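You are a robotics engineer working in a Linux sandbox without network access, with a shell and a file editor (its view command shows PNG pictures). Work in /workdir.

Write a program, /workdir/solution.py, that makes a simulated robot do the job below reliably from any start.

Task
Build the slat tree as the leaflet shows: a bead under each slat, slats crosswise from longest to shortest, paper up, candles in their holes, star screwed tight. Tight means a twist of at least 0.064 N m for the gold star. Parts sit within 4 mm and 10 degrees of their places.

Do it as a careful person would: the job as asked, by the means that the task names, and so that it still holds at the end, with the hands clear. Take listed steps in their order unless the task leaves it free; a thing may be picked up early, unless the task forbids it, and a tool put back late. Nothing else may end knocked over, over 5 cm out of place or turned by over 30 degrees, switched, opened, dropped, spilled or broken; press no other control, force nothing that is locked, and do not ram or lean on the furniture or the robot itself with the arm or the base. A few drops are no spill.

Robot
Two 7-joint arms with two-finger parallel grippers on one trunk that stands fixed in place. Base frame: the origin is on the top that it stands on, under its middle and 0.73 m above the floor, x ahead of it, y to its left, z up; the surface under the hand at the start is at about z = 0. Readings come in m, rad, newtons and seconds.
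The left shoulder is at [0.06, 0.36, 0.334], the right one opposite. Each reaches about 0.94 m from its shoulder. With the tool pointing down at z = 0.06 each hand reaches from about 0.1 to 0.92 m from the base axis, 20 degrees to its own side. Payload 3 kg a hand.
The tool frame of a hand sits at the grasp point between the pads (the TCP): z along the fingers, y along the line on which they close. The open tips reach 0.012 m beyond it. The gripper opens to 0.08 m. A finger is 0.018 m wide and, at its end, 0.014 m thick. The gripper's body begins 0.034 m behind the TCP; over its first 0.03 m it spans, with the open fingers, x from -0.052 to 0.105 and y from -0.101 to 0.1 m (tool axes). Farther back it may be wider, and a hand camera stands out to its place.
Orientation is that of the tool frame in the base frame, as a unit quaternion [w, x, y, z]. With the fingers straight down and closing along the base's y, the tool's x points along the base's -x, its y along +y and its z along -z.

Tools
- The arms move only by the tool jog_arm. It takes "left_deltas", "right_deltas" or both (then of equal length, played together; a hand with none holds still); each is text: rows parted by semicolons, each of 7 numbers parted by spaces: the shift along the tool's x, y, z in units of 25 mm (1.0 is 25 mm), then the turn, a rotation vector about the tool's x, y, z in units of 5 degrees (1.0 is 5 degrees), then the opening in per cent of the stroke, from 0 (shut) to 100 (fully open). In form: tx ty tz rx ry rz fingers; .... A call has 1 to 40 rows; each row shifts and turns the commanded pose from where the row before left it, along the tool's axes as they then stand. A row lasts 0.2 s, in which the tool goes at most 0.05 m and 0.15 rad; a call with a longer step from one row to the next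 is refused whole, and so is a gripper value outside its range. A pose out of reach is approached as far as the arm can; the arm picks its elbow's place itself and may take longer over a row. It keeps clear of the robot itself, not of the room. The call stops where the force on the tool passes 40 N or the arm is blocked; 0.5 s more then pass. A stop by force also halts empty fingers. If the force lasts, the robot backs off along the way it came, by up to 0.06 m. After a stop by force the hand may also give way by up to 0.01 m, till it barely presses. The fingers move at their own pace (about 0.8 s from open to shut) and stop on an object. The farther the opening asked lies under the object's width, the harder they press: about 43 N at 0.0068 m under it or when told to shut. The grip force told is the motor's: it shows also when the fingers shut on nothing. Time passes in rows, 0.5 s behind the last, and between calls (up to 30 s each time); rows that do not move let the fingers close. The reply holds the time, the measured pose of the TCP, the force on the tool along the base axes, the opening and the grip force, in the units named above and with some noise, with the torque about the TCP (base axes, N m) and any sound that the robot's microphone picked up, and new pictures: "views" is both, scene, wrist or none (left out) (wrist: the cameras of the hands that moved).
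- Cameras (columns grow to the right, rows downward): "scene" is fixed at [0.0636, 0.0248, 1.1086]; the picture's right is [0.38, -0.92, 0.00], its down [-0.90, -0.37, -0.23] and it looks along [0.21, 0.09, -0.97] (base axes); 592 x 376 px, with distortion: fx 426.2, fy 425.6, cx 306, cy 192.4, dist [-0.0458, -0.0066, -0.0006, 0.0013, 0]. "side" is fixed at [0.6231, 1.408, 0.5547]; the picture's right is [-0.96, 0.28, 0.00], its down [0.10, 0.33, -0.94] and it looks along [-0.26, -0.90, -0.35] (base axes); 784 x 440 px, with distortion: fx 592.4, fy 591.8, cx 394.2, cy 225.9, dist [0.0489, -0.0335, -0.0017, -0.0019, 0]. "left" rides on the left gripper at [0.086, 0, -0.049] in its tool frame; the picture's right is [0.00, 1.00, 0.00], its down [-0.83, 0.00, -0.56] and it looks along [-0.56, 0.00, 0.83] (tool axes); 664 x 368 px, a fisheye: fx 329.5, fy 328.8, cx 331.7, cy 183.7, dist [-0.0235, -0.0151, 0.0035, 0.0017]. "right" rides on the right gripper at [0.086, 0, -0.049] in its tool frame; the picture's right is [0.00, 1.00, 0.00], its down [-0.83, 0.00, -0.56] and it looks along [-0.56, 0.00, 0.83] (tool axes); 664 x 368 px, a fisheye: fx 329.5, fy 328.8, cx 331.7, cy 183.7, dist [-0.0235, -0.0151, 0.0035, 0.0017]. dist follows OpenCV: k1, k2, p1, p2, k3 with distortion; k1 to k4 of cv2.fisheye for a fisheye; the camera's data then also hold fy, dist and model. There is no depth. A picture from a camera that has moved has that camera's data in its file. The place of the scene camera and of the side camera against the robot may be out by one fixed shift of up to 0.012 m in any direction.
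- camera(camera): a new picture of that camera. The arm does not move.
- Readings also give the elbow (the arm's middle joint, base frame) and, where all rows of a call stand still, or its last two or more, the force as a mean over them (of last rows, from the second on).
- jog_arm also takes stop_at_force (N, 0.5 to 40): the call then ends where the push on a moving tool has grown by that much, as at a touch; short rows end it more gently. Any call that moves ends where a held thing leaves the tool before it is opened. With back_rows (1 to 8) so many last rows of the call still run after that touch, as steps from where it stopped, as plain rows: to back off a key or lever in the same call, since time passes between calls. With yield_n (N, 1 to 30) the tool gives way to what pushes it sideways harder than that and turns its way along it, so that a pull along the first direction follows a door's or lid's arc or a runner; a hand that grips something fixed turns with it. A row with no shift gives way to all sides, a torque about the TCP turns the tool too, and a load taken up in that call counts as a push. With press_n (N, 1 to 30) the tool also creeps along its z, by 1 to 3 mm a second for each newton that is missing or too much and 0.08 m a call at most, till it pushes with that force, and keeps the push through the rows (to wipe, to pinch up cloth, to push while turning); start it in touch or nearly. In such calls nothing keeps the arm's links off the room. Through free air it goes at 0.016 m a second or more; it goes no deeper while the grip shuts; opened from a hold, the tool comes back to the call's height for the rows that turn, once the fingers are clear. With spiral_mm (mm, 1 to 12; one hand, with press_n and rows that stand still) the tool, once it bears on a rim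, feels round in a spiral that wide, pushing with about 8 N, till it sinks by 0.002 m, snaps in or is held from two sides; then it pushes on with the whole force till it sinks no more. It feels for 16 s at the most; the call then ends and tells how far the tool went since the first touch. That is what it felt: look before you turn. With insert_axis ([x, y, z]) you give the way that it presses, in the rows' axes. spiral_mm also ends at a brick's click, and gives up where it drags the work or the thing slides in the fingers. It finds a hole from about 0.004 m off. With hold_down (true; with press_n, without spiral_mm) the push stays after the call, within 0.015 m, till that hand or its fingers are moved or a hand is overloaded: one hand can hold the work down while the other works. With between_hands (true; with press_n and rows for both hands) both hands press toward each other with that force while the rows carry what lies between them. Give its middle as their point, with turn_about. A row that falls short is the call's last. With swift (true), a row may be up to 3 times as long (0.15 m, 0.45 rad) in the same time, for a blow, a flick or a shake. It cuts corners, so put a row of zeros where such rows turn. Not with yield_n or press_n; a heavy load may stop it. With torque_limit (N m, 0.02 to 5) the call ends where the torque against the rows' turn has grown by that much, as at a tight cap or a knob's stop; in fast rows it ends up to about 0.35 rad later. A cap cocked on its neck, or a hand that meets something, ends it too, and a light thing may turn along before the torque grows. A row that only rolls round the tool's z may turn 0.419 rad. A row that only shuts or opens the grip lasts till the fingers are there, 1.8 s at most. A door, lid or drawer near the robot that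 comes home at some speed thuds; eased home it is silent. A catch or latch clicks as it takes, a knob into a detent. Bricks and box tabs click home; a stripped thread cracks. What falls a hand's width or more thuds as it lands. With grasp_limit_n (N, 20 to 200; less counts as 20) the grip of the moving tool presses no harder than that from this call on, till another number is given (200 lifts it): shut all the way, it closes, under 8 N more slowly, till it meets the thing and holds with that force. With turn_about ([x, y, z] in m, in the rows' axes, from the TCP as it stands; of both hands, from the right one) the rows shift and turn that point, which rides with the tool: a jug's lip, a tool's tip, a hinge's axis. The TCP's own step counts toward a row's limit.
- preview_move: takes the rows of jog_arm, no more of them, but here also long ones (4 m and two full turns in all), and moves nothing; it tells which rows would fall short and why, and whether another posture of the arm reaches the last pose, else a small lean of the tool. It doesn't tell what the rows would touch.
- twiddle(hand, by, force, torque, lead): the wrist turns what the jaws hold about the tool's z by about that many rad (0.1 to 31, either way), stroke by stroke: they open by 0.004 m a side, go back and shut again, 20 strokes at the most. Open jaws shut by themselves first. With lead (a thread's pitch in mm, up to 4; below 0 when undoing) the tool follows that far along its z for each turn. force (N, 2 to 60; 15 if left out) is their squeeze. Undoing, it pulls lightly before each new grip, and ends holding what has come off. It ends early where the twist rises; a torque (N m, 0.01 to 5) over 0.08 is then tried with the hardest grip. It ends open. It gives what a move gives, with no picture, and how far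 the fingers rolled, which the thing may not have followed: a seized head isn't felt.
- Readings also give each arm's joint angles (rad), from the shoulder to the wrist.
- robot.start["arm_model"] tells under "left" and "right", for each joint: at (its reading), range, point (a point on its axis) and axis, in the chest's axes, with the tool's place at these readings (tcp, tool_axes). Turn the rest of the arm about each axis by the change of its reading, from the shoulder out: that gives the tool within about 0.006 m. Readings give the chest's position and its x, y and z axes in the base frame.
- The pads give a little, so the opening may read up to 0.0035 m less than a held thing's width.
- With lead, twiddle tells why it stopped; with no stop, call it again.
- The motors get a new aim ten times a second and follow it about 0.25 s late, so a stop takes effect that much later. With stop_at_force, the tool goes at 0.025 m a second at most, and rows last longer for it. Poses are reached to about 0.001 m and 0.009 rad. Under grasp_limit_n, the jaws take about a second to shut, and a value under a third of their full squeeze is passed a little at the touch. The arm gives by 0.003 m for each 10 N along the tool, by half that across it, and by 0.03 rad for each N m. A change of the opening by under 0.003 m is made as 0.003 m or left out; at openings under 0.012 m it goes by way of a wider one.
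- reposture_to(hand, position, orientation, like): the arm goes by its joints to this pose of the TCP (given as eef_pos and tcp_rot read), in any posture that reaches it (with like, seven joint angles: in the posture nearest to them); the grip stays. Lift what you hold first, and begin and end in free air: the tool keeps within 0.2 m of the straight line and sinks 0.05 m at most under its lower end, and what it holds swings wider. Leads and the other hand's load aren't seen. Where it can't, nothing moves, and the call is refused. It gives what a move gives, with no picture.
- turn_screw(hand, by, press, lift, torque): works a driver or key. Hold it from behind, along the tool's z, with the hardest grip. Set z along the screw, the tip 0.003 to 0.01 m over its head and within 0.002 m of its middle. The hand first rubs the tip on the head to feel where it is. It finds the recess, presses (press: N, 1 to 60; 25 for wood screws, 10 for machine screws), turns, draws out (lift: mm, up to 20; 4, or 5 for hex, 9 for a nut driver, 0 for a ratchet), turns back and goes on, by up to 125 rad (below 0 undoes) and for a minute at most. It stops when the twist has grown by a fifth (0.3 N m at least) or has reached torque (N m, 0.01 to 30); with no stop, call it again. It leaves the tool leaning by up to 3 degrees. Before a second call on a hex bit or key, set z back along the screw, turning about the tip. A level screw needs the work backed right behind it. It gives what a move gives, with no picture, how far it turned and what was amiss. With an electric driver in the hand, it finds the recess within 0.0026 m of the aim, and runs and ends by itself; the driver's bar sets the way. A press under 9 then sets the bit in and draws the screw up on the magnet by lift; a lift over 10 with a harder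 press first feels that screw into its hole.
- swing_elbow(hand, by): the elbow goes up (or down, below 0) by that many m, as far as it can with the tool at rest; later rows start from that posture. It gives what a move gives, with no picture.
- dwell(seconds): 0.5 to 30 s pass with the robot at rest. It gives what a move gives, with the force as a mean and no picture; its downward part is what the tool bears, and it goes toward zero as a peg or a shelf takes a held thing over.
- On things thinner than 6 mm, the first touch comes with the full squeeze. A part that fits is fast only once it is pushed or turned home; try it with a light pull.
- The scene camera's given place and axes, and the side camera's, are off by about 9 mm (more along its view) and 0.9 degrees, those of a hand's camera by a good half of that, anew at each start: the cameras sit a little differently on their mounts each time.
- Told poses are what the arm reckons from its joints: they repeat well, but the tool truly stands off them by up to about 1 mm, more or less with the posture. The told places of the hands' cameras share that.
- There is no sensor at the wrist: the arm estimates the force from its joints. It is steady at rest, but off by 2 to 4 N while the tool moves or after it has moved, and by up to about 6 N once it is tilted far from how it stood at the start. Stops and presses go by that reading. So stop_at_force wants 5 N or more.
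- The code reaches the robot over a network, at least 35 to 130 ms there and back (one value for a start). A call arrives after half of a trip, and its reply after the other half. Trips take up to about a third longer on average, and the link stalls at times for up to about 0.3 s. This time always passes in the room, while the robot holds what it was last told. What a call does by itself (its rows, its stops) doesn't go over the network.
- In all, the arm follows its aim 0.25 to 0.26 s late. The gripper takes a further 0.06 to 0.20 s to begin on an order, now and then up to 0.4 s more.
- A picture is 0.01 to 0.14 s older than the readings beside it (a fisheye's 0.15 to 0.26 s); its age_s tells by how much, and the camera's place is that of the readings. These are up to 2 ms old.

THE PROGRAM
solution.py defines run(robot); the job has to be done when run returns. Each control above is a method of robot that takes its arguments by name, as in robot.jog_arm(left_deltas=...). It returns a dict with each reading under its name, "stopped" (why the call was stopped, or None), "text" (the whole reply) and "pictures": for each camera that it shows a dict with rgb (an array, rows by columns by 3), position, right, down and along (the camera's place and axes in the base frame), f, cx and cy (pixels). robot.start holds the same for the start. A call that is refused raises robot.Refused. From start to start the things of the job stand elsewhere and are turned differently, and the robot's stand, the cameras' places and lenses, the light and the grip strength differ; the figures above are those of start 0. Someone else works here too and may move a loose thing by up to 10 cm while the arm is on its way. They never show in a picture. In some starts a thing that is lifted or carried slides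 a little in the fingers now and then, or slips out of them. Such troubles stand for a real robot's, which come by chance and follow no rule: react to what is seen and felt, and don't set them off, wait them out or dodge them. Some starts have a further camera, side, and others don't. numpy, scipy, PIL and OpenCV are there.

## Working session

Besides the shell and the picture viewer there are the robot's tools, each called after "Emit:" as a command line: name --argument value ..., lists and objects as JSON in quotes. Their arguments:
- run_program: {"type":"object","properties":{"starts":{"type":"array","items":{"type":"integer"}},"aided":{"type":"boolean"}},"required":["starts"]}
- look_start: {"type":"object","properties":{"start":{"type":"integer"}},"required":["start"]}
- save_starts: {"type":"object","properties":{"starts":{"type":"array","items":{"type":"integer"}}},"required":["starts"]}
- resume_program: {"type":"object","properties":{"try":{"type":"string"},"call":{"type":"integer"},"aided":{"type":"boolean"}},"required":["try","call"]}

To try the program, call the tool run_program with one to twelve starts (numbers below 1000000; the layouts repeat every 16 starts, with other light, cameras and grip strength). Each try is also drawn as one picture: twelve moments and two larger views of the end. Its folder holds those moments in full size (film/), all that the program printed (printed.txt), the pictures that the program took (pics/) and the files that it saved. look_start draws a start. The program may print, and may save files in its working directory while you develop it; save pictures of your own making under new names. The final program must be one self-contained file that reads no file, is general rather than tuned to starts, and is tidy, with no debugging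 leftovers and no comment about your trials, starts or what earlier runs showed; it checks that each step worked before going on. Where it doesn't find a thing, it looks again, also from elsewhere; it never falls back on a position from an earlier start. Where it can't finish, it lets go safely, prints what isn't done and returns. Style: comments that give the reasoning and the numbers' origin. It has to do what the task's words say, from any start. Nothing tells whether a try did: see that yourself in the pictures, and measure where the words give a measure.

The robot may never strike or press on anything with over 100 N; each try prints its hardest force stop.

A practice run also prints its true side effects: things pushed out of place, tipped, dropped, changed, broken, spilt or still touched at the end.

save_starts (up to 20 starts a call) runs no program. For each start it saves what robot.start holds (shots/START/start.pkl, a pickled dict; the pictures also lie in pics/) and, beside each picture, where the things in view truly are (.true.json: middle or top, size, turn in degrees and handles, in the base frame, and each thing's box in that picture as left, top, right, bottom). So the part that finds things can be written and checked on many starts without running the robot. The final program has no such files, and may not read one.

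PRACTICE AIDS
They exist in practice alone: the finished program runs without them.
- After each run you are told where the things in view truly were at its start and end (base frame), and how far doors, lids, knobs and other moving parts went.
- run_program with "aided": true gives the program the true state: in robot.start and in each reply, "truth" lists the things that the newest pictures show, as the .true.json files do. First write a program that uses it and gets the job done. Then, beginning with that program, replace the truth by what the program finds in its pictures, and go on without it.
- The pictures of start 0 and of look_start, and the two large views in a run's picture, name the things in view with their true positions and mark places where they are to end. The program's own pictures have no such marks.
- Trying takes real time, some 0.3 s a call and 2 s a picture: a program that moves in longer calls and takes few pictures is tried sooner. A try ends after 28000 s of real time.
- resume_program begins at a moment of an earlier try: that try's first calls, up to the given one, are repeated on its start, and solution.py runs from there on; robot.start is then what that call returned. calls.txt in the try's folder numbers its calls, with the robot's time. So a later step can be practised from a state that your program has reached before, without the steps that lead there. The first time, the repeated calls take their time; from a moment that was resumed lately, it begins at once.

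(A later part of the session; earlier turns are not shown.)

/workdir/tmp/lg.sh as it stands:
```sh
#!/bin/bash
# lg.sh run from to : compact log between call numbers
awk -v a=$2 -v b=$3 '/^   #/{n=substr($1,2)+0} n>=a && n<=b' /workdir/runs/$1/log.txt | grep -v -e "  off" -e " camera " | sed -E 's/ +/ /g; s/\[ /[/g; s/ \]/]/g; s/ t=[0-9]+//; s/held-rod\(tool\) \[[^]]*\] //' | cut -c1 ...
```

Emit:
run_program --starts '[60,61,62,63,64,65,66,83,70,72,73,75]' --aided true

```text
start 60: the program ran to its end; ended at 1323 s after 796 calls; force stops 0; side effects: none; picture: runs/043_start60/film.png
truly, at the start (base frame, m): red spacer bead middle [0.405, 0.082, 0.017], turned -78.0 degrees; longest tree slat middle [0.374, 0.45, 0.015], turned -90.0 degrees; red spacer bead middle [0.177, -0.022, 0.013], turned 56.0 degrees; extra long tree slat middle [0.244, 0.445, 0.015], turned -90.0 degrees; red spacer bead middle [0.399, -0.253, 0.017], turned -79.0 degrees; long tree slat middle [0.451, 0.425, 0.015], turned 88.0 degrees; red spacer bead middle [0.277, 0.048, 0.017], turned 173.0 degrees; medium tree slat middle [0.186, 0.412, 0.015], turned -81.0 degrees; red spacer bead middle [0.185, -0.164, 0.017], turned -95.0 degrees; short tree slat middle [0.498, -0.153, 0.015], turned 26.0 degrees; red spacer bead middle [0.344, -0.03, 0.017], turned 18.0 degrees; shortest tree slat middle [0.566, 0.476, 0.015], turned 89.0 degrees; wooden peg candle middle [0.404, 0.02, 0.034], turned -90.0 degrees; wooden peg candle middle [0.404, -0.022, 0.034], turned -90.0 degrees; wooden peg candle middle [0.404, -0.064, 0.034], turned -90.0 degrees; wooden peg candle middle [0.404, -0.106, 0.034], turned -90.0 degrees
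truly, at the end (base frame, m): red spacer bead middle [0.359, 0.193, 0.052], turned -84.0 degrees; longest tree slat middle [0.359, 0.194, 0.066], turned 90.0 degrees; red spacer bead middle [0.36, 0.193, 0.133], turned 43.0 degrees; extra long tree slat middle [0.36, 0.194, 0.093], turned -180.0 degrees; red spacer bead middle [0.36, 0.193, 0.187], turned 79.0 degrees; long tree slat middle [0.359, 0.194, 0.119], turned -89.0 degrees; red spacer bead middle [0.359, 0.193, 0.079], turned -157.0 degrees; medium tree slat middle [0.359, 0.194, 0.146], turned -180.0 degrees; red spacer bead middle [0.359, 0.194, 0.16], turned -44.0 degrees; short tree slat middle [0.359, 0.194, 0.173], turned -90.0 degrees; red spacer bead middle [0.359, 0.193, 0.106], turned -17.0 degrees; shortest tree slat middle [0.359, 0.193, 0.2], turned -180.0 degrees; wooden peg candle middle [0.359, 0.296, 0.086], turned 121.0 degrees; wooden peg candle middle [0.36, 0.092, 0.086], turned 105.0 degrees; wooden peg candle middle [0.272, 0.193, 0.113], turned 48.0 degrees; wooden peg candle middle [0.448, 0.194, 0.114], turned -135.0 degrees
The tree is built.

start 61: the program ran to its end; ended at 1300 s after 774 calls; force stops 0; side effects: none; picture: runs/043_start61/film.png
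truly, at the start (base frame, m): red spacer bead middle [0.289, -0.112, 0.017], turned 75.0 degrees; longest tree slat middle [0.358, 0.428, 0.015], turned 87.0 degrees; red spacer bead middle [0.477, -0.221, 0.017], turned -97.0 degrees; extra long tree slat middle [0.208, 0.534, 0.015], turned -173.0 degrees; red spacer bead middle [0.57, -0.063, 0.017], turned 74.0 degrees; long tree slat middle [0.443, 0.429, 0.015], turned -79.0 degrees; red spacer bead middle [0.378, -0.244, 0.017], turned -21.0 degrees; medium tree slat middle [0.203, 0.389, 0.015], turned -64.0 degrees; red spacer bead middle [0.425, 0.079, 0.017], turned 149.0 degrees; short tree slat middle [0.484, -0.06, 0.015], turned -90.0 degrees; red spacer bead middle [0.529, -0.162, 0.017], turned 42.0 degrees; shortest tree slat middle [0.533, 0.433, 0.015], turned -165.0 degrees; wooden peg candle middle [0.404, 0.02, 0.034], turned -90.0 degrees; wooden peg candle middle [0.404, -0.022, 0.034], turned -90.0 degrees; wooden peg candle middle [0.404, -0.064, 0.034], turned -90.0 degrees; wooden peg candle middle [0.404, -0.106, 0.034], turned -90.0 degrees
truly, at the end (base frame, m): red spacer bead middle [0.361, 0.176, 0.079], turned 46.0 degrees; longest tree slat middle [0.36, 0.177, 0.066], turned -90.0 degrees; red spacer bead middle [0.36, 0.177, 0.16], turned -28.0 degrees; extra long tree slat middle [0.36, 0.176, 0.093], turned 180.0 degrees; long tree slat middle [0.36, 0.177, 0.119], turned 90.0 degrees; red spacer bead middle [0.36, 0.177, 0.187], turned 38.0 degrees; medium tree slat middle [0.36, 0.177, 0.146], turned 0.0 degrees; red spacer bead middle [0.36, 0.177, 0.052], turned 138.0 degrees; short tree slat middle [0.36, 0.177, 0.173], turned 90.0 degrees; red spacer bead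 middle [0.36, 0.177, 0.133], turned 66.0 degrees; shortest tree slat middle [0.36, 0.177, 0.2], turned -1.0 degrees; wooden peg candle middle [0.361, 0.279, 0.088], turned 125.0 degrees; wooden peg candle middle [0.36, 0.074, 0.086], turned 103.0 degrees; wooden peg candle middle [0.273, 0.177, 0.114], turned 49.0 degrees; wooden peg candle middle [0.448, 0.176, 0.115], turned -143.0 degrees; wooden peg candle middle [0.36, 0.249, 0.14], turned -50.0 degrees
The tree is built.

start 62: the program ran to its end; ended at 1362 s after 754 calls; force stops 0; side effects: none; picture: runs/043_start62/film.png
truly, at the start (base frame, m): red spacer bead middle [0.178, 0.025, 0.014], turned -73.0 degrees; longest tree slat middle [0.374, 0.4, 0.015], turned -90.0 degrees; red spacer bead middle [0.229, -0.224, 0.017], turned -112.0 degrees; extra long tree slat middle [0.217, 0.456, 0.015], turned -116.0 degrees; red spacer bead middle [0.492, -0.043, 0.017], turned 179.0 degrees; long tree slat middle [0.432, 0.438, 0.015], turned 101.0 degrees; red spacer bead middle [0.196, -0.068, 0.017], turned -46.0 degrees; medium tree slat middle [0.309, 0.37, 0.015], turned -90.0 degrees; red spacer bead middle [0.299, -0.32, 0.012], turned -14.0 degrees; short tree slat middle [0.454, -0.161, 0.015], turned 79.0 degrees; red spacer bead middle [0.527, -0.173, 0.017], turned -94.0 degrees; shortest tree slat middle [0.523, 0.437, 0.015], turned -25.0 degrees; wooden peg candle middle [0.404, -0.03, 0.034], turned -90.0 degrees; wooden peg candle middle [0.404, -0.072, 0.034], turned -90.0 degrees; wooden peg candle middle [0.404, -0.114, 0.034], turned -90.0 degrees; wooden peg candle middle [0.404, -0.156, 0.034], turned -90.0 degrees
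truly, at the end (base frame, m): red spacer bead middle [0.363, 0.133, 0.052], turned -62.0 degrees; longest tree slat middle [0.362, 0.133, 0.066], turned 88.0 degrees; red spacer bead middle [0.362, 0.134, 0.16], turned 3.0 degrees; extra long tree slat middle [0.362, 0.133, 0.093], turned 178.0 degrees; red spacer bead middle [0.363, 0.133, 0.079], turned 179.0 degrees; long tree slat middle [0.362, 0.133, 0.119], turned -92.0 degrees; red spacer bead middle [0.362, 0.133, 0.106], turned 13.0 degrees; medium tree slat middle [0.362, 0.134, 0.146], turned 178.0 degrees; red spacer bead middle [0.362, 0.134, 0.187], turned -9.0 degrees; short tree slat middle [0.362, 0.134, 0.173], turned 88.0 degrees; red spacer bead middle [0.363, 0.133, 0.133], turned -50.0 degrees; shortest tree slat middle [0.362, 0.134, 0.2], turned -3.0 degrees; wooden peg candle middle [0.365, 0.235, 0.086], turned 112.0 degrees; wooden peg candle middle [0.359, 0.031, 0.086], turned -132.0 degrees; wooden peg candle middle [0.274, 0.137, 0.113], turned 50.0 degrees; wooden peg candle middle [0.448, 0.13, 0.113], turned -136.0 degrees
Looking again: the bead didn't slide down to its place
The tree is built.

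start 63: the program ran to its end; ended at 1576 s after 907 calls; force stops 0; side effects: none; picture: runs/043_start63/film.png
truly, at the start (base frame, m): red spacer bead middle [0.451, -0.018, 0.017], turned -10.0 degrees; longest tree slat middle [0.186, 0.323, 0.015], turned -83.0 degrees; red spacer bead middle [0.302, -0.137, 0.017], turned -13.0 degrees; extra long tree slat middle [0.244, 0.395, 0.015], turned -90.0 degrees; red spacer bead middle [0.493, 0.054, 0.017], turned -125.0 degrees; long tree slat middle [0.447, 0.445, 0.015], turned 91.0 degrees; red spacer bead middle [0.194, 0.082, 0.017], turned -39.0 degrees; medium tree slat middle [0.309, 0.37, 0.015], turned -90.0 degrees; red spacer bead middle [0.36, -0.097, 0.017], turned 150.0 degrees; short tree slat middle [0.56, -0.185, 0.015], turned -38.0 degrees; red spacer bead middle [0.337, 0.038, 0.017], turned 83.0 degrees; shortest tree slat middle [0.52, 0.404, 0.015], turned -134.0 degrees; wooden peg candle middle [0.404, -0.03, 0.034], turned -90.0 degrees; wooden peg candle middle [0.404, -0.072, 0.034], turned -90.0 degrees; wooden peg candle middle [0.404, -0.114, 0.034], turned -90.0 degrees; wooden peg candle middle [0.404, -0.156, 0.034], turned -90.0 degrees
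truly, at the end (base frame, m): red spacer bead middle [0.362, 0.123, 0.133], turned -16.0 degrees; longest tree slat middle [0.362, 0.123, 0.066], turned -1.0 degrees; red spacer bead middle [0.362, 0.122, 0.187], turned -27.0 degrees; extra long tree slat middle [0.362, 0.123, 0.093], turned 89.0 degrees; red spacer bead middle [0.362, 0.123, 0.079], turned -113.0 degrees; long tree slat middle [0.362, 0.123, 0.119], turned -1.0 degrees; medium tree slat middle [0.362, 0.123, 0.146], turned -91.0 degrees; red spacer bead middle [0.361, 0.122, 0.16], turned 170.0 degrees; short tree slat middle [0.362, 0.122, 0.173], turned 0.0 degrees; red spacer bead middle [0.362, 0.123, 0.052], turned 98.0 degrees; shortest tree slat middle [0.362, 0.123, 0.2], turned 88.0 degrees; wooden peg candle middle [0.464, 0.12, 0.086], turned 46.0 degrees; wooden peg candle middle [0.26, 0.125, 0.086], turned 46.0 degrees; wooden peg candle middle [0.363, 0.21, 0.113], turned -33.0 degrees; wooden peg candle middle [0.36, 0.036, 0.113], turned 131.0 degrees; wooden peg candle middle [0.29, 0.124, 0.14], turned 41.0 degrees
Looking again: the bead didn't slide down to its place
Looking again: no free way for the right arm
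The tree is built.

start 64: the program ran to its end; ended at 1962 s after 1067 calls; force stops 0; side effects: none; picture: runs/043_start64/film.png
truly, at the start (base frame, m): red spacer bead middle [0.317, 0.059, 0.017], turned -56.0 degrees; longest tree slat middle [0.374, 0.5, 0.015], turned -90.0 degrees; red spacer bead middle [0.173, 0.044, 0.012], turned 54.0 degrees; extra long tree slat middle [0.173, 0.491, 0.013], turned 82.0 degrees; red spacer bead middle [0.389, 0.136, 0.017], turned 84.0 degrees; long tree slat middle [0.439, 0.49, 0.015], turned -90.0 degrees; red spacer bead middle [0.175, 0.149, 0.013], turned -88.0 degrees; medium tree slat middle [0.322, 0.551, 0.015], turned -97.0 degrees; red spacer bead middle [0.25, -0.069, 0.017], turned -70.0 degrees; short tree slat middle [0.265, -0.199, 0.015], turned 127.0 degrees; red spacer bead middle [0.48, 0.111, 0.017], turned -25.0 degrees; shortest tree slat middle [0.53, 0.531, 0.015], turned 132.0 degrees; wooden peg candle middle [0.404, 0.07, 0.034], turned -90.0 degrees; wooden peg candle middle [0.404, 0.028, 0.034], turned -90.0 degrees; wooden peg candle middle [0.404, -0.014, 0.034], turned -90.0 degrees; wooden peg candle middle [0.404, -0.056, 0.034], turned -90.0 degrees
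truly, at the end (base frame, m): red spacer bead middle [0.357, 0.242, 0.106], turned -103.0 degrees; longest tree slat middle [0.356, 0.242, 0.066], turned -92.0 degrees; red spacer bead middle [0.357, 0.241, 0.16], turned -32.0 degrees; extra long tree slat middle [0.356, 0.241, 0.093], turned -2.0 degrees; long tree slat middle [0.356, 0.242, 0.119], turned -92.0 degrees; red spacer bead middle [0.356, 0.242, 0.133], turned -94.0 degrees; medium tree slat middle [0.356, 0.242, 0.146], turned 178.0 degrees; red spacer bead middle [0.357, 0.241, 0.187], turned -34.0 degrees; short tree slat middle [0.357, 0.242, 0.173], turned -92.0 degrees; red spacer bead middle [0.357, 0.241, 0.079], turned -48.0 degrees; shortest tree slat middle [0.357, 0.242, 0.2], turned 178.0 degrees; wooden peg candle middle [0.353, 0.14, 0.088], turned -54.0 degrees; wooden peg candle middle [0.36, 0.344, 0.087], turned 50.0 degrees; wooden peg candle middle [0.269, 0.245, 0.113], turned 36.0 degrees; wooden peg candle middle [0.444, 0.238, 0.113], turned 141.0 degrees; wooden peg candle middle [0.354, 0.17, 0.141], turned 136.0 degrees
Looking again: the 230 mm slat doesn't go onto the rod
Looking again: the 230 mm slat doesn't go onto the rod
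Looking again: the 230 mm slat doesn't go onto the rod
Looking again: the tree isn't where it was
Looking again: the 230 mm slat doesn't go onto the rod
The tree is built.

start 65: the program ran to its end; ended at 1610 s after 850 calls; force stops 0; side effects: none; picture: runs/043_start65/film.png
truly, at the start (base frame, m): red spacer bead middle [0.339, -0.104, 0.017], turned -110.0 degrees; longest tree slat middle [0.374, 0.55, 0.015], turned -90.0 degrees; red spacer bead middle [0.446, -0.081, 0.017], turned 14.0 degrees; extra long tree slat middle [0.23, 0.497, 0.015], turned -85.0 degrees; red spacer bead middle [0.258, -0.166, 0.014], turned -37.0 degrees; long tree slat middle [0.439, 0.54, 0.015], turned -90.0 degrees; red spacer bead middle [0.209, -0.006, 0.017], turned -136.0 degrees; medium tree slat middle [0.309, 0.52, 0.015], turned -90.0 degrees; red spacer bead middle [0.206, 0.085, 0.017], turned 97.0 degrees; short tree slat middle [0.478, 0.159, 0.015], turned 65.0 degrees; red spacer bead middle [0.284, 0.086, 0.017], turned -31.0 degrees; shortest tree slat middle [0.572, 0.535, 0.015], turned -158.0 degrees; wooden peg candle middle [0.404, 0.12, 0.034], turned -90.0 degrees; wooden peg candle middle [0.404, 0.078, 0.034], turned -90.0 degrees; wooden peg candle middle [0.404, 0.036, 0.034], turned -90.0 degrees; wooden peg candle middle [0.404, -0.006, 0.034], turned -90.0 degrees
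truly, at the end (base frame, m): red spacer bead middle [0.362, 0.274, 0.16], turned -45.0 degrees; longest tree slat middle [0.362, 0.274, 0.066], turned -91.0 degrees; red spacer bead middle [0.361, 0.274, 0.133], turned -6.0 degrees; extra long tree slat middle [0.362, 0.274, 0.093], turned 179.0 degrees; red spacer bead middle [0.362, 0.274, 0.187], turned 142.0 degrees; long tree slat middle [0.362, 0.274, 0.119], turned -91.0 degrees; red spacer bead middle [0.361, 0.274, 0.106], turned 161.0 degrees; medium tree slat middle [0.362, 0.274, 0.146], turned 179.0 degrees; red spacer bead middle [0.361, 0.274, 0.079], turned 20.0 degrees; short tree slat middle [0.362, 0.274, 0.173], turned 90.0 degrees; red spacer bead middle [0.362, 0.274, 0.052], turned -44.0 degrees; shortest tree slat middle [0.362, 0.274, 0.2], turned 0.0 degrees; wooden peg candle middle [0.36, 0.172, 0.086], turned -54.0 degrees; wooden peg candle middle [0.365, 0.377, 0.087], turned 53.0 degrees; wooden peg candle middle [0.274, 0.276, 0.113], turned 42.0 degrees; wooden peg candle middle [0.449, 0.272, 0.113], turned 139.0 degrees
The tree is built.

start 66: the program ran to its end; ended at 1424 s after 814 calls; force stops 0; side effects: none; picture: runs/043_start66/film.png
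truly, at the start (base frame, m): red spacer bead middle [0.276, -0.146, 0.017], turned 31.0 degrees; longest tree slat middle [0.374, 0.45, 0.015], turned -90.0 degrees; red spacer bead middle [0.479, 0.049, 0.017], turned 68.0 degrees; extra long tree slat middle [0.207, 0.51, 0.015], turned 68.0 degrees; red spacer bead middle [0.451, -0.175, 0.017], turned -57.0 degrees; long tree slat middle [0.439, 0.44, 0.015], turned -90.0 degrees; red spacer bead middle [0.195, -0.041, 0.017], turned -51.0 degrees; medium tree slat middle [0.309, 0.42, 0.015], turned -90.0 degrees; red spacer bead middle [0.498, 0.156, 0.017], turned 2.0 degrees; short tree slat middle [0.484, -0.06, 0.015], turned -90.0 degrees; red spacer bead middle [0.175, 0.052, 0.013], turned -109.0 degrees; shortest tree slat middle [0.528, 0.427, 0.015], turned -169.0 degrees; wooden peg candle middle [0.404, 0.02, 0.034], turned -90.0 degrees; wooden peg candle middle [0.404, -0.022, 0.034], turned -90.0 degrees; wooden peg candle middle [0.404, -0.064, 0.034], turned -90.0 degrees; wooden peg candle middle [0.404, -0.106, 0.034], turned -90.0 degrees
truly, at the end (base frame, m): red spacer bead middle [0.358, 0.178, 0.16], turned 132.0 degrees; longest tree slat middle [0.359, 0.178, 0.066], turned 90.0 degrees; red spacer bead middle [0.359, 0.178, 0.079], turned 97.0 degrees; extra long tree slat middle [0.359, 0.178, 0.093], turned 0.0 degrees; red spacer bead middle [0.359, 0.178, 0.187], turned 37.0 degrees; long tree slat middle [0.359, 0.178, 0.119], turned 90.0 degrees; medium tree slat middle [0.358, 0.178, 0.146], turned -180.0 degrees; red spacer bead middle [0.358, 0.179, 0.052], turned -49.0 degrees; short tree slat middle [0.358, 0.178, 0.173], turned 90.0 degrees; shortest tree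 slat middle [0.358, 0.178, 0.2], turned 0.0 degrees; wooden peg candle middle [0.359, 0.076, 0.087], turned -59.0 degrees; wooden peg candle middle [0.359, 0.281, 0.087], turned 120.0 degrees; wooden peg candle middle [0.272, 0.178, 0.114], turned 47.0 degrees; wooden peg candle middle [0.446, 0.178, 0.113], turned -130.0 degrees; wooden peg candle middle [0.358, 0.251, 0.14], turned -44.0 degrees; wooden peg candle middle [0.359, 0.107, 0.14], turned 155.0 degrees
Looking again: the 230 mm slat has shifted in the fingers
The tree is built.

start 83: the program ran to its end; ended at 1573 s after 824 calls; force stops 0; side effects: none; picture: runs/043_start83/film.png
truly, at the start (base frame, m): red spacer bead middle [0.194, -0.149, 0.017], turned 105.0 degrees; longest tree slat middle [0.374, 0.25, 0.015], turned -90.0 degrees; red spacer bead middle [0.203, -0.087, 0.017], turned -46.0 degrees; extra long tree slat middle [0.254, 0.196, 0.015], turned 93.0 degrees; red spacer bead middle [0.511, -0.409, 0.017], turned -21.0 degrees; long tree slat middle [0.439, 0.24, 0.015], turned -90.0 degrees; red spacer bead middle [0.424, -0.452, 0.017], turned 129.0 degrees; medium tree slat middle [0.133, 0.181, 0.006], turned 91.0 degrees; red spacer bead middle [0.543, -0.287, 0.017], turned 101.0 degrees; short tree slat middle [0.456, -0.186, 0.015], turned -88.0 degrees; red spacer bead middle [0.245, -0.414, 0.017], turned -178.0 degrees; shortest tree slat middle [0.513, 0.268, 0.015], turned 126.0 degrees; wooden peg candle middle [0.404, -0.18, 0.034], turned -90.0 degrees; wooden peg candle middle [0.404, -0.222, 0.034], turned -90.0 degrees; wooden peg candle middle [0.404, -0.264, 0.034], turned -90.0 degrees; wooden peg candle middle [0.404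, -0.306, 0.034], turned -90.0 degrees
truly, at the end (base frame, m): red spacer bead middle [0.362, -0.011, 0.079], turned 112.0 degrees; longest tree slat middle [0.363, -0.011, 0.066], turned -91.0 degrees; red spacer bead middle [0.363, -0.011, 0.052], turned -91.0 degrees; extra long tree slat middle [0.362, -0.011, 0.093], turned 0.0 degrees; red spacer bead middle [0.363, -0.011, 0.16], turned -12.0 degrees; long tree slat middle [0.363, -0.011, 0.119], turned -90.0 degrees; red spacer bead middle [0.363, -0.01, 0.187], turned -122.0 degrees; medium tree slat middle [0.363, -0.011, 0.146], turned -180.0 degrees; red spacer bead middle [0.362, -0.01, 0.106], turned 177.0 degrees; short tree slat middle [0.363, -0.01, 0.173], turned 90.0 degrees; shortest tree slat middle [0.363, -0.011, 0.2], turned 180.0 degrees; wooden peg candle middle [0.361, -0.113, 0.086], turned -139.0 degrees; wooden peg candle middle [0.365, 0.092, 0.087], turned 48.0 degrees; wooden peg candle middle [0.275, -0.01, 0.113], turned 38.0 degrees; wooden peg candle middle [0.45, -0.011, 0.113], turned -118.0 degrees; wooden peg candle middle [0.363, -0.083, 0.14], turned 151.0 degrees
Looking again: the fingers missed the 110 mm slat
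The tree is built.

start 70: the program ran to its end; ended at 715 s after 264 calls; force stops 0; side effects: none; picture: runs/043_start70/film.png
truly, at the start (base frame, m): red spacer bead middle [0.168, 0.086, 0.017], turned -70.0 degrees; longest tree slat middle [0.324, 0.5, 0.015], turned -90.0 degrees; red spacer bead middle [0.234, -0.219, 0.012], turned 169.0 degrees; extra long tree slat middle [0.105, 0.481, 0.013], turned -12.0 degrees; red spacer bead middle [0.305, 0.085, 0.017], turned -146.0 degrees; long tree slat middle [0.389, 0.49, 0.015], turned -90.0 degrees; red spacer bead middle [0.447, -0.166, 0.017], turned 67.0 degrees; medium tree slat middle [0.251, 0.439, 0.015], turned 85.0 degrees; red spacer bead middle [0.214, 0.2, 0.017], turned -15.0 degrees; short tree slat middle [0.326, -0.221, 0.013], turned 139.0 degrees; red spacer bead middle [0.139, -0.069, 0.017], turned -162.0 degrees; shortest tree slat middle [0.49, 0.512, 0.015], turned -82.0 degrees; wooden peg candle middle [0.354, 0.07, 0.034], turned -90.0 degrees; wooden peg candle middle [0.354, 0.028, 0.034], turned -90.0 degrees; wooden peg candle middle [0.354, -0.014, 0.034], turned -90.0 degrees; wooden peg candle middle [0.354, -0.056, 0.034], turned -90.0 degrees
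truly, at the end (base frame, m): red spacer bead middle [0.168, 0.086, 0.017], turned -70.0 degrees; longest tree slat middle [0.324, 0.5, 0.015], turned -90.0 degrees; red spacer bead middle [0.234, -0.219, 0.012], turned 169.0 degrees; extra long tree slat middle [0.105, 0.481, 0.013], turned -12.0 degrees; red spacer bead middle [0.31, 0.23, 0.053], turned -137.0 degrees; long tree slat middle [0.389, 0.49, 0.015], turned -90.0 degrees; red spacer bead middle [0.447, -0.166, 0.017], turned 67.0 degrees; medium tree slat middle [0.251, 0.439, 0.015], turned 85.0 degrees; red spacer bead middle [0.161, 0.274, 0.017], turned -11.0 degrees; short tree slat middle [0.326, -0.221, 0.013], turned 139.0 degrees; red spacer bead middle [0.139, -0.069, 0.017], turned -162.0 degrees; shortest tree slat middle [0.49, 0.512, 0.015], turned -82.0 degrees; wooden peg candle middle [0.354, 0.07, 0.034], turned -90.0 degrees; wooden peg candle middle [0.354, 0.028, 0.034], turned -90.0 degrees; wooden peg candle middle [0.354, -0.014, 0.034], turned -90.0 degrees; wooden peg candle middle [0.354, -0.056, 0.034], turned -90.0 degrees
Looking again: the bead is out of both hands' reach
Looking again: the bead is out of both hands' reach
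Looking again: the bead is out of both hands' reach
Looking again: the bead is out of both hands' reach
Looking again: the bead is out of both hands' reach
Looking again: the bead is out of both hands' reach
Looking again: the bead is out of both hands' reach
Not done: 11 beads and slats aren't on the rod; 6 candles aren't in their holes; the star isn't screwed tight

start 72: the program ran to its end; ended at 1560 s after 864 calls; force stops 0; side effects: none; picture: runs/043_start72/film.png
truly, at the start (base frame, m): red spacer bead middle [0.212, 0.229, 0.017], turned -138.0 degrees; longest tree slat middle [0.324, 0.55, 0.015], turned -90.0 degrees; red spacer bead middle [0.214, 0.105, 0.017], turned 51.0 degrees; extra long tree slat middle [0.137, 0.578, 0.015], turned 76.0 degrees; red spacer bead middle [0.299, 0.147, 0.017], turned 107.0 degrees; long tree slat middle [0.389, 0.54, 0.015], turned -90.0 degrees; red spacer bead middle [0.222, -0.102, 0.017], turned -6.0 degrees; medium tree slat middle [0.259, 0.52, 0.015], turned -90.0 degrees; red spacer bead middle [0.285, -0.167, 0.013], turned -42.0 degrees; short tree slat middle [0.468, 0.026, 0.015], turned 17.0 degrees; red spacer bead middle [0.224, 0.162, 0.017], turned 91.0 degrees; shortest tree slat middle [0.511, 0.568, 0.015], turned 33.0 degrees; wooden peg candle middle [0.354, 0.12, 0.034], turned -90.0 degrees; wooden peg candle middle [0.354, 0.078, 0.034], turned -90.0 degrees; wooden peg candle middle [0.354, 0.036, 0.034], turned -90.0 degrees; wooden peg candle middle [0.354, -0.006, 0.034], turned -90.0 degrees
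truly, at the end (base frame, m): red spacer bead middle [0.308, 0.274, 0.052], turned 51.0 degrees; longest tree slat middle [0.308, 0.275, 0.066], turned -92.0 degrees; red spacer bead middle [0.308, 0.274, 0.106], turned -162.0 degrees; extra long tree slat middle [0.308, 0.274, 0.093], turned 178.0 degrees; red spacer bead middle [0.308, 0.274, 0.133], turned 153.0 degrees; long tree slat middle [0.308, 0.274, 0.119], turned -90.0 degrees; red spacer bead middle [0.308, 0.273, 0.16], turned 169.0 degrees; medium tree slat middle [0.308, 0.274, 0.146], turned 0.0 degrees; red spacer bead middle [0.308, 0.274, 0.187], turned -44.0 degrees; short tree slat middle [0.308, 0.274, 0.173], turned -90.0 degrees; red spacer bead middle [0.307, 0.274, 0.079], turned -136.0 degrees; shortest tree slat middle [0.308, 0.274, 0.2], turned -180.0 degrees; wooden peg candle middle [0.306, 0.172, 0.087], turned -138.0 degrees; wooden peg candle middle [0.311, 0.377, 0.086], turned 112.0 degrees; wooden peg candle middle [0.395, 0.272, 0.115], turned -137.0 degrees; wooden peg candle middle [0.221, 0.277, 0.113], turned 45.0 degrees
Looking again: the fingers missed the bead
The tree is built.

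start 73: the program ran to its end; ended at 1414 s after 735 calls; force stops 0; side effects: none; picture: runs/043_start73/film.png
truly, at the start (base frame, m): red spacer bead middle [0.176, 0.236, 0.013], turned 130.0 degrees; longest tree slat middle [0.374, 0.55, 0.015], turned -90.0 degrees; red spacer bead middle [0.426, -0.141, 0.017], turned -120.0 degrees; extra long tree slat middle [0.239, 0.577, 0.015], turned 84.0 degrees; red spacer bead middle [0.174, 0.153, 0.012], turned -84.0 degrees; long tree slat middle [0.143, 0.524, 0.006], turned -84.0 degrees; red spacer bead middle [0.352, 0.115, 0.017], turned -94.0 degrees; medium tree slat middle [0.324, 0.648, 0.015], turned -92.0 degrees; red spacer bead middle [0.24, 0.181, 0.017], turned 171.0 degrees; short tree slat middle [0.327, -0.17, 0.013], turned -15.0 degrees; red spacer bead middle [0.2, 0.069, 0.017], turned 145.0 degrees; shortest tree slat middle [0.504, 0.5, 0.015], turned -90.0 degrees; wooden peg candle middle [0.404, 0.12, 0.034], turned -90.0 degrees; wooden peg candle middle [0.404, 0.078, 0.034], turned -90.0 degrees; wooden peg candle middle [0.404, 0.036, 0.034], turned -90.0 degrees; wooden peg candle middle [0.404, -0.006, 0.034], turned -90.0 degrees
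truly, at the end (base frame, m): red spacer bead middle [0.361, 0.284, 0.16], turned 133.0 degrees; longest tree slat middle [0.361, 0.283, 0.066], turned -96.0 degrees; red spacer bead middle [0.361, 0.284, 0.187], turned 3.0 degrees; extra long tree slat middle [0.36, 0.283, 0.093], turned -6.0 degrees; red spacer bead middle [0.361, 0.283, 0.106], turned -81.0 degrees; long tree slat middle [0.361, 0.283, 0.119], turned 85.0 degrees; red spacer bead middle [0.361, 0.283, 0.079], turned 43.0 degrees; medium tree slat middle [0.361, 0.284, 0.146], turned 174.0 degrees; red spacer bead middle [0.36, 0.284, 0.052], turned 139.0 degrees; short tree slat middle [0.361, 0.284, 0.173], turned 84.0 degrees; red spacer bead middle [0.361, 0.283, 0.133], turned 160.0 degrees; shortest tree slat middle [0.361, 0.283, 0.2], turned 178.0 degrees; wooden peg candle middle [0.351, 0.181, 0.087], turned -69.0 degrees; wooden peg candle middle [0.371, 0.385, 0.088], turned 43.0 degrees; wooden peg candle middle [0.274, 0.292, 0.113], turned 35.0 degrees; wooden peg candle middle [0.447, 0.275, 0.113], turned 130.0 degrees
Looking again: no free way for the right arm
Looking again: the star is out of both hands' reach
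Looking again: the star is out of both hands' reach
Looking again: the star is out of both hands' reach
Looking again: the star is out of both hands' reach
Looking again: the star is out of both hands' reach
Looking again: the star is out of both hands' reach
Not done: the star isn't screwed tight

start 75: the program ran to its end; ended at 1301 s after 661 calls; force stops 0; side effects: none; picture: runs/043_start75/film.png
truly, at the start (base frame, m): red spacer bead middle [0.376, -0.131, 0.017], turned 155.0 degrees; longest tree slat middle [0.157, 0.512, 0.012], turned -72.0 degrees; red spacer bead middle [0.322, 0.132, 0.017], turned 9.0 degrees; extra long tree slat middle [0.244, 0.545, 0.015], turned -90.0 degrees; red spacer bead middle [0.358, 0.038, 0.017], turned 107.0 degrees; long tree slat middle [0.439, 0.54, 0.015], turned -90.0 degrees; red spacer bead middle [0.223, -0.085, 0.017], turned -27.0 degrees; medium tree slat middle [0.309, 0.52, 0.015], turned -90.0 degrees; red spacer bead middle [0.494, 0.135, 0.017], turned 43.0 degrees; short tree slat middle [0.479, -0.058, 0.015], turned 42.0 degrees; red spacer bead middle [0.317, -0.098, 0.017], turned -18.0 degrees; shortest tree slat middle [0.58, 0.561, 0.015], turned -52.0 degrees; wooden peg candle middle [0.404, 0.12, 0.034], turned -90.0 degrees; wooden peg candle middle [0.404, 0.078, 0.034], turned -90.0 degrees; wooden peg candle middle [0.404, 0.036, 0.034], turned -90.0 degrees; wooden peg candle middle [0.404, -0.006, 0.034], turned -90.0 degrees
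truly, at the end (base frame, m): red spacer bead middle [0.358, 0.273, 0.187], turned -155.0 degrees; longest tree slat middle [0.358, 0.273, 0.066], turned 85.0 degrees; red spacer bead middle [0.357, 0.274, 0.052], turned 42.0 degrees; extra long tree slat middle [0.358, 0.274, 0.093], turned 175.0 degrees; red spacer bead middle [0.358, 0.273, 0.106], turned 178.0 degrees; long tree slat middle [0.358, 0.273, 0.119], turned -94.0 degrees; medium tree slat middle [0.358, 0.273, 0.146], turned 175.0 degrees; red spacer bead middle [0.358, 0.274, 0.079], turned 37.0 degrees; short tree slat middle [0.358, 0.273, 0.173], turned 85.0 degrees; red spacer bead middle [0.358, 0.273, 0.133], turned -65.0 degrees; shortest tree slat middle [0.358, 0.274, 0.2], turned 179.0 degrees; wooden peg candle middle [0.367, 0.375, 0.086], turned 45.0 degrees; wooden peg candle middle [0.348, 0.171, 0.087], turned -56.0 degrees; wooden peg candle middle [0.271, 0.281, 0.114], turned 42.0 degrees; wooden peg candle middle [0.445, 0.267, 0.113], turned 127.0 degrees; wooden peg candle middle [0.352, 0.201, 0.14], turned 135.0 degrees
Looking again: the star is out of both hands' reach
Looking again: the star is out of both hands' reach
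Looking again: the star is out of both hands' reach
Looking again: the star is out of both hands' reach
Looking again: the star is out of both hands' reach
Looking again: the star is out of both hands' reach
Not done: the star isn't screwed tight
```

```bash
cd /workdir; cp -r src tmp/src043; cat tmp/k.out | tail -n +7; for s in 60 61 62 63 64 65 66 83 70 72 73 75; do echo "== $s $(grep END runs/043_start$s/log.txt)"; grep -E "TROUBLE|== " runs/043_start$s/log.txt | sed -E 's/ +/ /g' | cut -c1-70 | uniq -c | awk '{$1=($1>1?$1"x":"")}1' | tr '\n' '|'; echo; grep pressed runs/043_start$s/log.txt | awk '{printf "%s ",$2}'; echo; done
```

```text
8 t=821 cpu=161 == laid bead [-249.85 -270.14 7.51]|== swivel -60 at 2|== swivel -90 at 4|== swivel -30 at 6|== hand_over star
9 t=812 cpu=162 == swivel -30 at 2|== swivel 60 at 4|== swivel -30 at 6|== push star|== hand_over star
10 t=820 cpu=152 == laid star [-249.98 -180.03 12.25]|== swivel 30 at 0|== swivel -60 at 2|== swivel 90 at 4|== swivel -60 at 6|== hand_over star
11 t=807 cpu=141 == swivel -30 at 2|== swivel 60 at 5|== swivel -30 at 6|== push star|== hand_over star
12 t=718 cpu=56 take 140 mm slat l lean 40 cost 4.8|== hand_over star
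13 t=102 cpu=21 TROUBLE at 4 0 the bead is out of both hands' reach
14 t=715 cpu=61 == hand_over star
15 t=738 cpu=73 take 230 mm slat r lean 30 cost 4.4|== push star|== laid star [-280.47 -209.36 12.32]|== hand_over star
== 60 END real 4440 cpu 157 calls 796
 == hand_over|
-0.6 -0.5 -0.8 10.3 10.9 10.5 0.2 -0.1 0.5 
== 61 END real 4165 cpu 153 calls 774
 == lay_aside| == hand_over|
1.0 -0.1 0.2 1.0 -0.2 0.6 
== 62 END real 4118 cpu 151 calls 754
 TROUBLE the bead didn't slide down to its place| == hand_over|
-0.5 -0.3 -1.2 -0.1 -0.1 1.2 
== 63 END real 4904 cpu 200 calls 907
 TROUBLE the bead didn't slide down to its place| == swivel -60| TROUBLE no free way for the right arm| == swivel 54.24929536154053| == unblock| == push| == lay_aside| == hand_over|
-0.4 -0.5 -0.3 -0.5 -0.3 0.0 
== 64 END real 5259 cpu 380 calls 1067
3x TROUBLE the 230 mm slat doesn't go onto the rod| TROUBLE the tree isn't where it was| TROUBLE the 230 mm slat doesn't go onto the rod| == hand_over|
1.2 0.8 -0.2 -0.2 1.0 0.1 
== 65 END real 4867 cpu 267 calls 850
 == lay_aside| == unblock| == lay_aside| == unblock| == push| == swivel -30| == swivel 60| == swivel -30.924298701645753| == hand_over|
-0.1 -0.1 0.0 -0.2 1.6 0.9 
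== 66 END real 4450 cpu 172 calls 814
 == lay_aside| TROUBLE the 230 mm slat has shifted in the fingers| == hand_over|
-0.1 -1.1 1.0 -0.7 0.0 -0.1 
== 83 END real 4784 cpu 329 calls 824
 == lay_aside| TROUBLE the fingers missed the 110 mm slat| == hand_over|
-0.5 -0.1 -0.7 -0.2 -1.8 0.1 
== 70 END real 1318 cpu 306 calls 264
 == unblock| TROUBLE the bead is out of both hands' reach| == unblock| TROUBLE the bead is out of both hands' reach| == unblock| TROUBLE the bead is out of both hands' reach| == unblock| TROUBLE the bead is out of both hands' reach| == unblock| TROUBLE the bead is out of both hands' reach| == unblock| TROUBLE the bead is out of both hands' reach| == unblock| TROUBLE the bead is out of both hands' reach|

== 72 END real 4989 cpu 256 calls 864
 == lay_aside| TROUBLE the fingers missed the bead| == swivel -60| == swivel -90| == swivel -39.43737655666263| == hand_over|
0.0 0.3 1.5 0.0 0.6 1.0 
== 73 END real 2856 cpu 282 calls 735
 == lay_aside| TROUBLE no free way for the right arm| == swivel -30| == swivel 60| == swivel -30.540306992958577| == unblock| TROUBLE the star is out of both hands' reach| == unblock| TROUBLE the star is out of both hands' reach| == unblock| TROUBLE the star is out of both hands' reach| == unblock| TROUBLE the star is out of both hands' reach| == unblock| TROUBLE the star is out of both hands' reach| == unblock| TROUBLE the star is out of both hands' reach|
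-0.3 1.2 -0.3 -0.6 -0.3 -0.6 
== 75 END real 2510 cpu 227 calls 661
 == swivel -30| == swivel 60| == swivel -31.33383493258704| == unblock| TROUBLE the star is out of both hands' reach| == unblock| TROUBLE the star is out of both hands' reach| == unblock| TROUBLE the star is out of both hands' reach| == unblock| TROUBLE the star is out of both hands' reach| == unblock| TROUBLE the star is out of both hands' reach| == unblock| TROUBLE the star is out of both hands' reach|
-0.4 0.2 0.5 0.2 0.5 0.2 
```

```bash
cd /workdir && grep -nE "STEP|swivel|TROUBLE|placed|surveyed" runs/043_start63/log.txt | cut -c1-150 | sed -n '1,60p' | awk 'NR>14'
```

```text
481:STEP 9 0 call 282 t=505 real 1003 cpu 80
514:STEP 10 0 call 304 t=541 real 1067 cpu 82
544:STEP 11 0 call 323 t=568 real 1134 cpu 84
575:STEP 12 0 call 343 t=605 real 1191 cpu 87
584:  == swivel -60
600:     placed 0.91/0.17 0.62/0.17 0.91/0.17 [359.5 129.6   9.4] h144.3 true ['-36', '-36']
643:STEP 12 1 call 383 t=676 real 1388 cpu 99
684:STEP 12 2 call 408 t=713 real 1504 cpu 101
725:STEP 12 3 call 433 t=761 real 1636 cpu 109
770:STEP 12 4 call 462 t=806 real 1765 cpu 113
792:  TROUBLE no free way for the right arm
817:  surveyed 89s missing [] 12 4
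818:STEP 12 4 call 506 t=885 real 1881 cpu 120
845:STEP 12 5 call 522 t=906 real 1976 cpu 120
888:STEP 12 6 call 549 t=952 real 2115 cpu 125
889:  == swivel 54.24929536154053
906:     placed 0.82/0.24 0.82/0.24 0.49/0.23 [359.3 129.6   9.9] h94.8 true ['4', '5']
907:STEP 12 6 call 562 t=974 real 2179 cpu 126
1102:     placed 0.88/0.21 0.88/0.21 0.24/0.20 0.17/0.20 0.18/0.19 [359.6 125.4   9.4] h91.6 true ['2', '2']
1106:     placed 0.83/0.24 0.83/0.24 0.22/0.24 0.18/0.22 0.18/0.22 [359.3 125.3   9.5] h91.5 true ['2', '2']
1110:     placed 0.86/0.22 0.86/0.22 0.18/0.22 0.15/0.23 0.13/0.23 [359.4 125.4   9.5] h91.5 true ['2', '2']
1114:     placed 0.85/0.25 0.85/0.25 0.16/0.23 0.11/0.22 0.10/0.21 [359.2 125.6   9.6] h91.5 true ['2', '2']
1118:     placed 0.88/0.20 0.88/0.20 0.25/0.22 0.16/0.24 0.15/0.25 [359.1 125.9   9.6] h91.7 true ['2', '2']
1122:     placed 0.88/0.19 0.46/0.19 0.28/0.19 0.22/0.20 0.18/0.20 [359.1 125.6   9.6] h91.7 true ['2', '2']
1137:     placed 0.85/0.19 0.85/0.19 0.24/0.20 0.18/0.20 0.19/0.19 [359.6 124.3   9.6] h91.5 true ['1', '2']
1141:     placed 0.81/0.24 0.82/0.24 0.23/0.24 0.16/0.24 0.18/0.22 [359.8 124.5   9.7] h91.3 true ['1', '2']
1145:     placed 0.85/0.22 0.85/0.22 0.23/0.22 0.15/0.23 0.10/0.25 [359.6 124.4   9.7] h91.3 true ['1', '2']
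1149:     placed 0.84/0.25 0.84/0.25 0.20/0.23 0.10/0.22 0.09/0.21 [359.5 124.7   9.7] h91.4 true ['1', '2']
1153:     placed 0.87/0.20 0.87/0.20 0.24/0.23 0.16/0.24 0.16/0.25 [359.4 124.9   9.7] h91.4 true ['1', '2']
1157:     placed 0.87/0.19 0.43/0.19 0.29/0.19 0.20/0.20 0.18/0.20 [359.4 124.7   9.6] h91.5 true ['1', '2']
1172:     placed 0.86/0.20 0.86/0.20 0.23/0.20 0.18/0.20 0.18/0.19 [360.2 124.3   9.6] h91.4 true ['1', '2']
1176:     placed 0.84/0.24 0.84/0.24 0.24/0.24 0.17/0.23 0.17/0.21 [359.7 124.    9.6] h91.3 true ['1', '2']
1180:     placed 0.87/0.21 0.87/0.21 0.23/0.22 0.16/0.23 0.14/0.23 [359.6 124.1   9.7] h91.3 true ['1', '2']
1184:     placed 0.85/0.25 0.85/0.25 0.19/0.24 0.13/0.22 0.10/0.21 [359.5 124.1   9.7] h91.3 true ['1', '2']
1188:     placed 0.90/0.20 0.90/0.20 0.21/0.23 0.16/0.24 0.16/0.25 [359.5 124.2   9.7] h91.4 true ['1', '2']
1192:     placed 0.87/0.19 0.46/0.19 0.29/0.19 0.22/0.20 0.19/0.20 [359.4 124.2   9.7] h91.5 true ['1', '2']
1207:     placed 0.85/0.21 0.85/0.21 0.24/0.20 0.18/0.20 0.16/0.19 [359.9 123.6   9.6] h91.4 true ['1', '2']
1211:     placed 0.85/0.24 0.85/0.24 0.23/0.24 0.18/0.23 0.18/0.22 [360.  123.5   9.7] h91.3 true ['1', '2']
1215:     placed 0.86/0.21 0.86/0.21 0.18/0.22 0.14/0.23 0.13/0.24 [359.8 123.7   9.7] h91.2 true ['1', '2']
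1219:     placed 0.84/0.25 0.84/0.25 0.17/0.24 0.15/0.22 0.08/0.21 [359.4 123.7   9.7] h91.3 true ['1', '2']
1223:     placed 0.89/0.20 0.89/0.20 0.25/0.23 0.20/0.24 0.15/0.25 [359.6 123.7   9.7] h91.4 true ['1', '2']
1227:     placed 0.88/0.19 0.87/0.19 0.28/0.19 0.21/0.20 0.18/0.20 [359.8 123.8   9.7] h91.4 true ['1', '2']
1242:     placed 0.88/0.19 0.88/0.19 0.22/0.20 0.17/0.20 0.17/0.19 [360.4 123.3   9.7] h91.4 true ['1', '2']
1246:     placed 0.84/0.25 0.84/0.25 0.22/0.24 0.19/0.21 0.19/0.21 [359.9 123.    9.7] h91.3 true ['1', '2']
1250:     placed 0.85/0.21 0.85/0.21 0.23/0.22 0.17/0.24 0.11/0.24 [359.6 123.1   9.8] h91.4 true ['1', '2']
1254:     placed 0.84/0.25 0.83/0.25 0.20/0.23 0.09/0.21 0.10/0.21 [359.7 123.2   9.8] h91.4 true ['1', '2']
```

```bash
cd /workdir && grep -E "STEP" runs/043_start64/log.txt | head -8 | awk '{printf "%s,%s@%s ", $2,$3,$5}'; echo; tmp/lg.sh 043_start64 84 125 165
```

```text
0,0@59 1,0@79 1,0@149 1,0@211 1,0@272 1,0@318 1,0@379 2,0@396 
 fit 230 mm slat False 0.12/0.64 
 fit 230 mm slat True 0.98/0.74 [400.5 410.7 15.2] h90.6 ERR [0.5 0.7 0.2] tilt 0/0 yaw -0.4
 way 230 mm slat 10.5s left cost 5.2 grasp 0.6 lean 0 yaw -89
 #86 repo l [400.8 387.4 82.9] F [-0.1 -0.8 0.5] Tz -0.01 gap 43.0 
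 fit 230 mm slat True 0.94/0.64 [400.4 411.4 15.5] h90.7 ERR [0.4 1.4 0.5] tilt 1/0 yaw -0.3
 #89 jog_ l [400.9 387.7 82.7] F [-0.1 -0.6 1.9] Tz 0.00 gap 43.0 
 #90 jog_ l [400. 388. 22.6] F [0. -1.5 2.2] Tz 0.14 gap 43.0 stop_=10 
 #91 jog_ l [399.7 388.5 22.5] F [0.7 -0.8 1.1] Tz 0.02 gap 29.1 
 #92 jog_ l [400.2 387.9 82.5] F [0.2 -1.2 0.4] Tz -0.17 gap 29.1 
 #93 repo l [359.4 207.5 310.3] F [-0.3 -0.9 0.7] Tz 0.00 gap 29.1 
 #94 repo l [359.1 208.4 246.4] F [0.6 -0.6 1.3] Tz 0.06 gap 29.1 
 #95 jog_ l [404.5 208.2 246.] F [-0.9 -0.4 0.] Tz -0.04 gap 29.1 
 fit 230 mm slat True 0.95/0.34 [404.5 235.4 241.9] h88.9 ERR [0.5 5.4 2.9] tilt 2/0 yaw -1.1
 tree 1 0.78/0.15 [359.2 231. 8.8] h-0.2 tilt 0.01 grip [27.4 0.3 4.1]
 #98 jog_ l [359. 204. 243.3] F [0.6 -1.1 0.5] Tz -0.11 gap 29.1 
 #99 jog_ l [359.7 204.1 230.4] F [0.1 -2.2 0.] Tz -0.08 gap 29.1 stop_=6 STOP stopped in row 7 (left hand): the force on the tool changed by as much as was asked; t
 #100 jog_ l [359.2 203.5 243.4] F [0.8 -0.6 0.6] Tz -0.16 gap 29.1 
 #101 jog_ l [404.5 203.8 241.9] F [-1.1 -0.1 1.1] Tz 0.00 gap 29.1 
 fit 230 mm slat True 0.94/0.33 [404.3 231. 237.7] h90.1 ERR [1.3 5. 3.7] tilt 2/2 yaw -0.9
 tree 1 0.71/0.12 [359.5 230.7 8.9] h-0.1 tilt 0.01 grip [27.2 0.8 3.9]
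 #104 repo r [418.3 -229.6 466.2] F [-0.4 -0.6 1.7] Tz -0.03 gap 43.0 
 #105 repo r [227.5 71.5 338.3] F [1.4 -0.5 0.9] Tz 0.08 gap 43.0 
 #106 repo r [244.3 130.8 307.1] F [-0.8 -0.6 0.5] Tz -0.08 gap 43.0 
 tree 2 0.85/0.86 [360. 231.5 9.6] h-0.1 tilt 0.01 grip [26.8 0.8 4.2]
 #109 jog_ l [360. 205.4 244.] F [0.3 -1.4 0.6] Tz 0.02 gap 29.1 
 #110 jog_ l [360.1 205.1 222.] F [-0.3 -1.1 0.6] Tz -0.02 gap 29.1 stop_=6 STOP stopped in row 10 (left hand): the force on the tool changed by as much as was asked
 #111 jog_ l [359.1 204.4 244.3] F [-0.1 -1.1 -0.8] Tz -0.22 gap 29.1 
 #112 jog_ l [404.6 205.1 241.6] F [-1. -1. 0.] Tz -0.11 gap 29.1 
 fit 230 mm slat True 0.95/0.34 [404.1 232.2 237.8] h90.3 ERR [0.1 4.2 2.8] tilt 1/3 yaw -0.7
 tree 1 0.83/0.11 [359.1 230.7 8.9] h-0.1 tilt 0.01 grip [26.9 0.4 3.8]
 #115 repo r [244.5 130.7 307.2] F [-0.5 -0.5 -0.2] Tz -0.03 gap 43.0 
 tree 2 0.91/0.85 [359.6 231.5 9.7] h-0.2 tilt 0.01 grip [26.8 0.4 3.8]
 #118 jog_ l [359.9 204.7 244.3] F [1.2 -1.5 -0.7] Tz -0.11 gap 29.1 
 #119 jog_ l [359.7 204.9 221.9] F [0.8 -0.5 3.1] Tz 0.08 gap 29.1 stop_=6 STOP stopped in row 9 (left hand): the force on the tool changed by as much as was asked; 
 #120 jog_ l [359.1 204.8 244.] F [0.6 -1.3 -0.2] Tz -0.12 gap 29.1 
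 TROUBLE the 230 mm slat doesn't go onto the rod
 #121 repo r [238. 90.9 319.] F [0.3 1.2 2.5] Tz -0.10 gap 43.0 
 #122 repo r [400. -330.4 540.5] F [0.3 1. 0.2] Tz -0.02 gap 43.0 
 #123 repo l [349.4 430.7 343.3] F [0.5 -0.8 0.3] Tz -0.24 gap 29.1 
```

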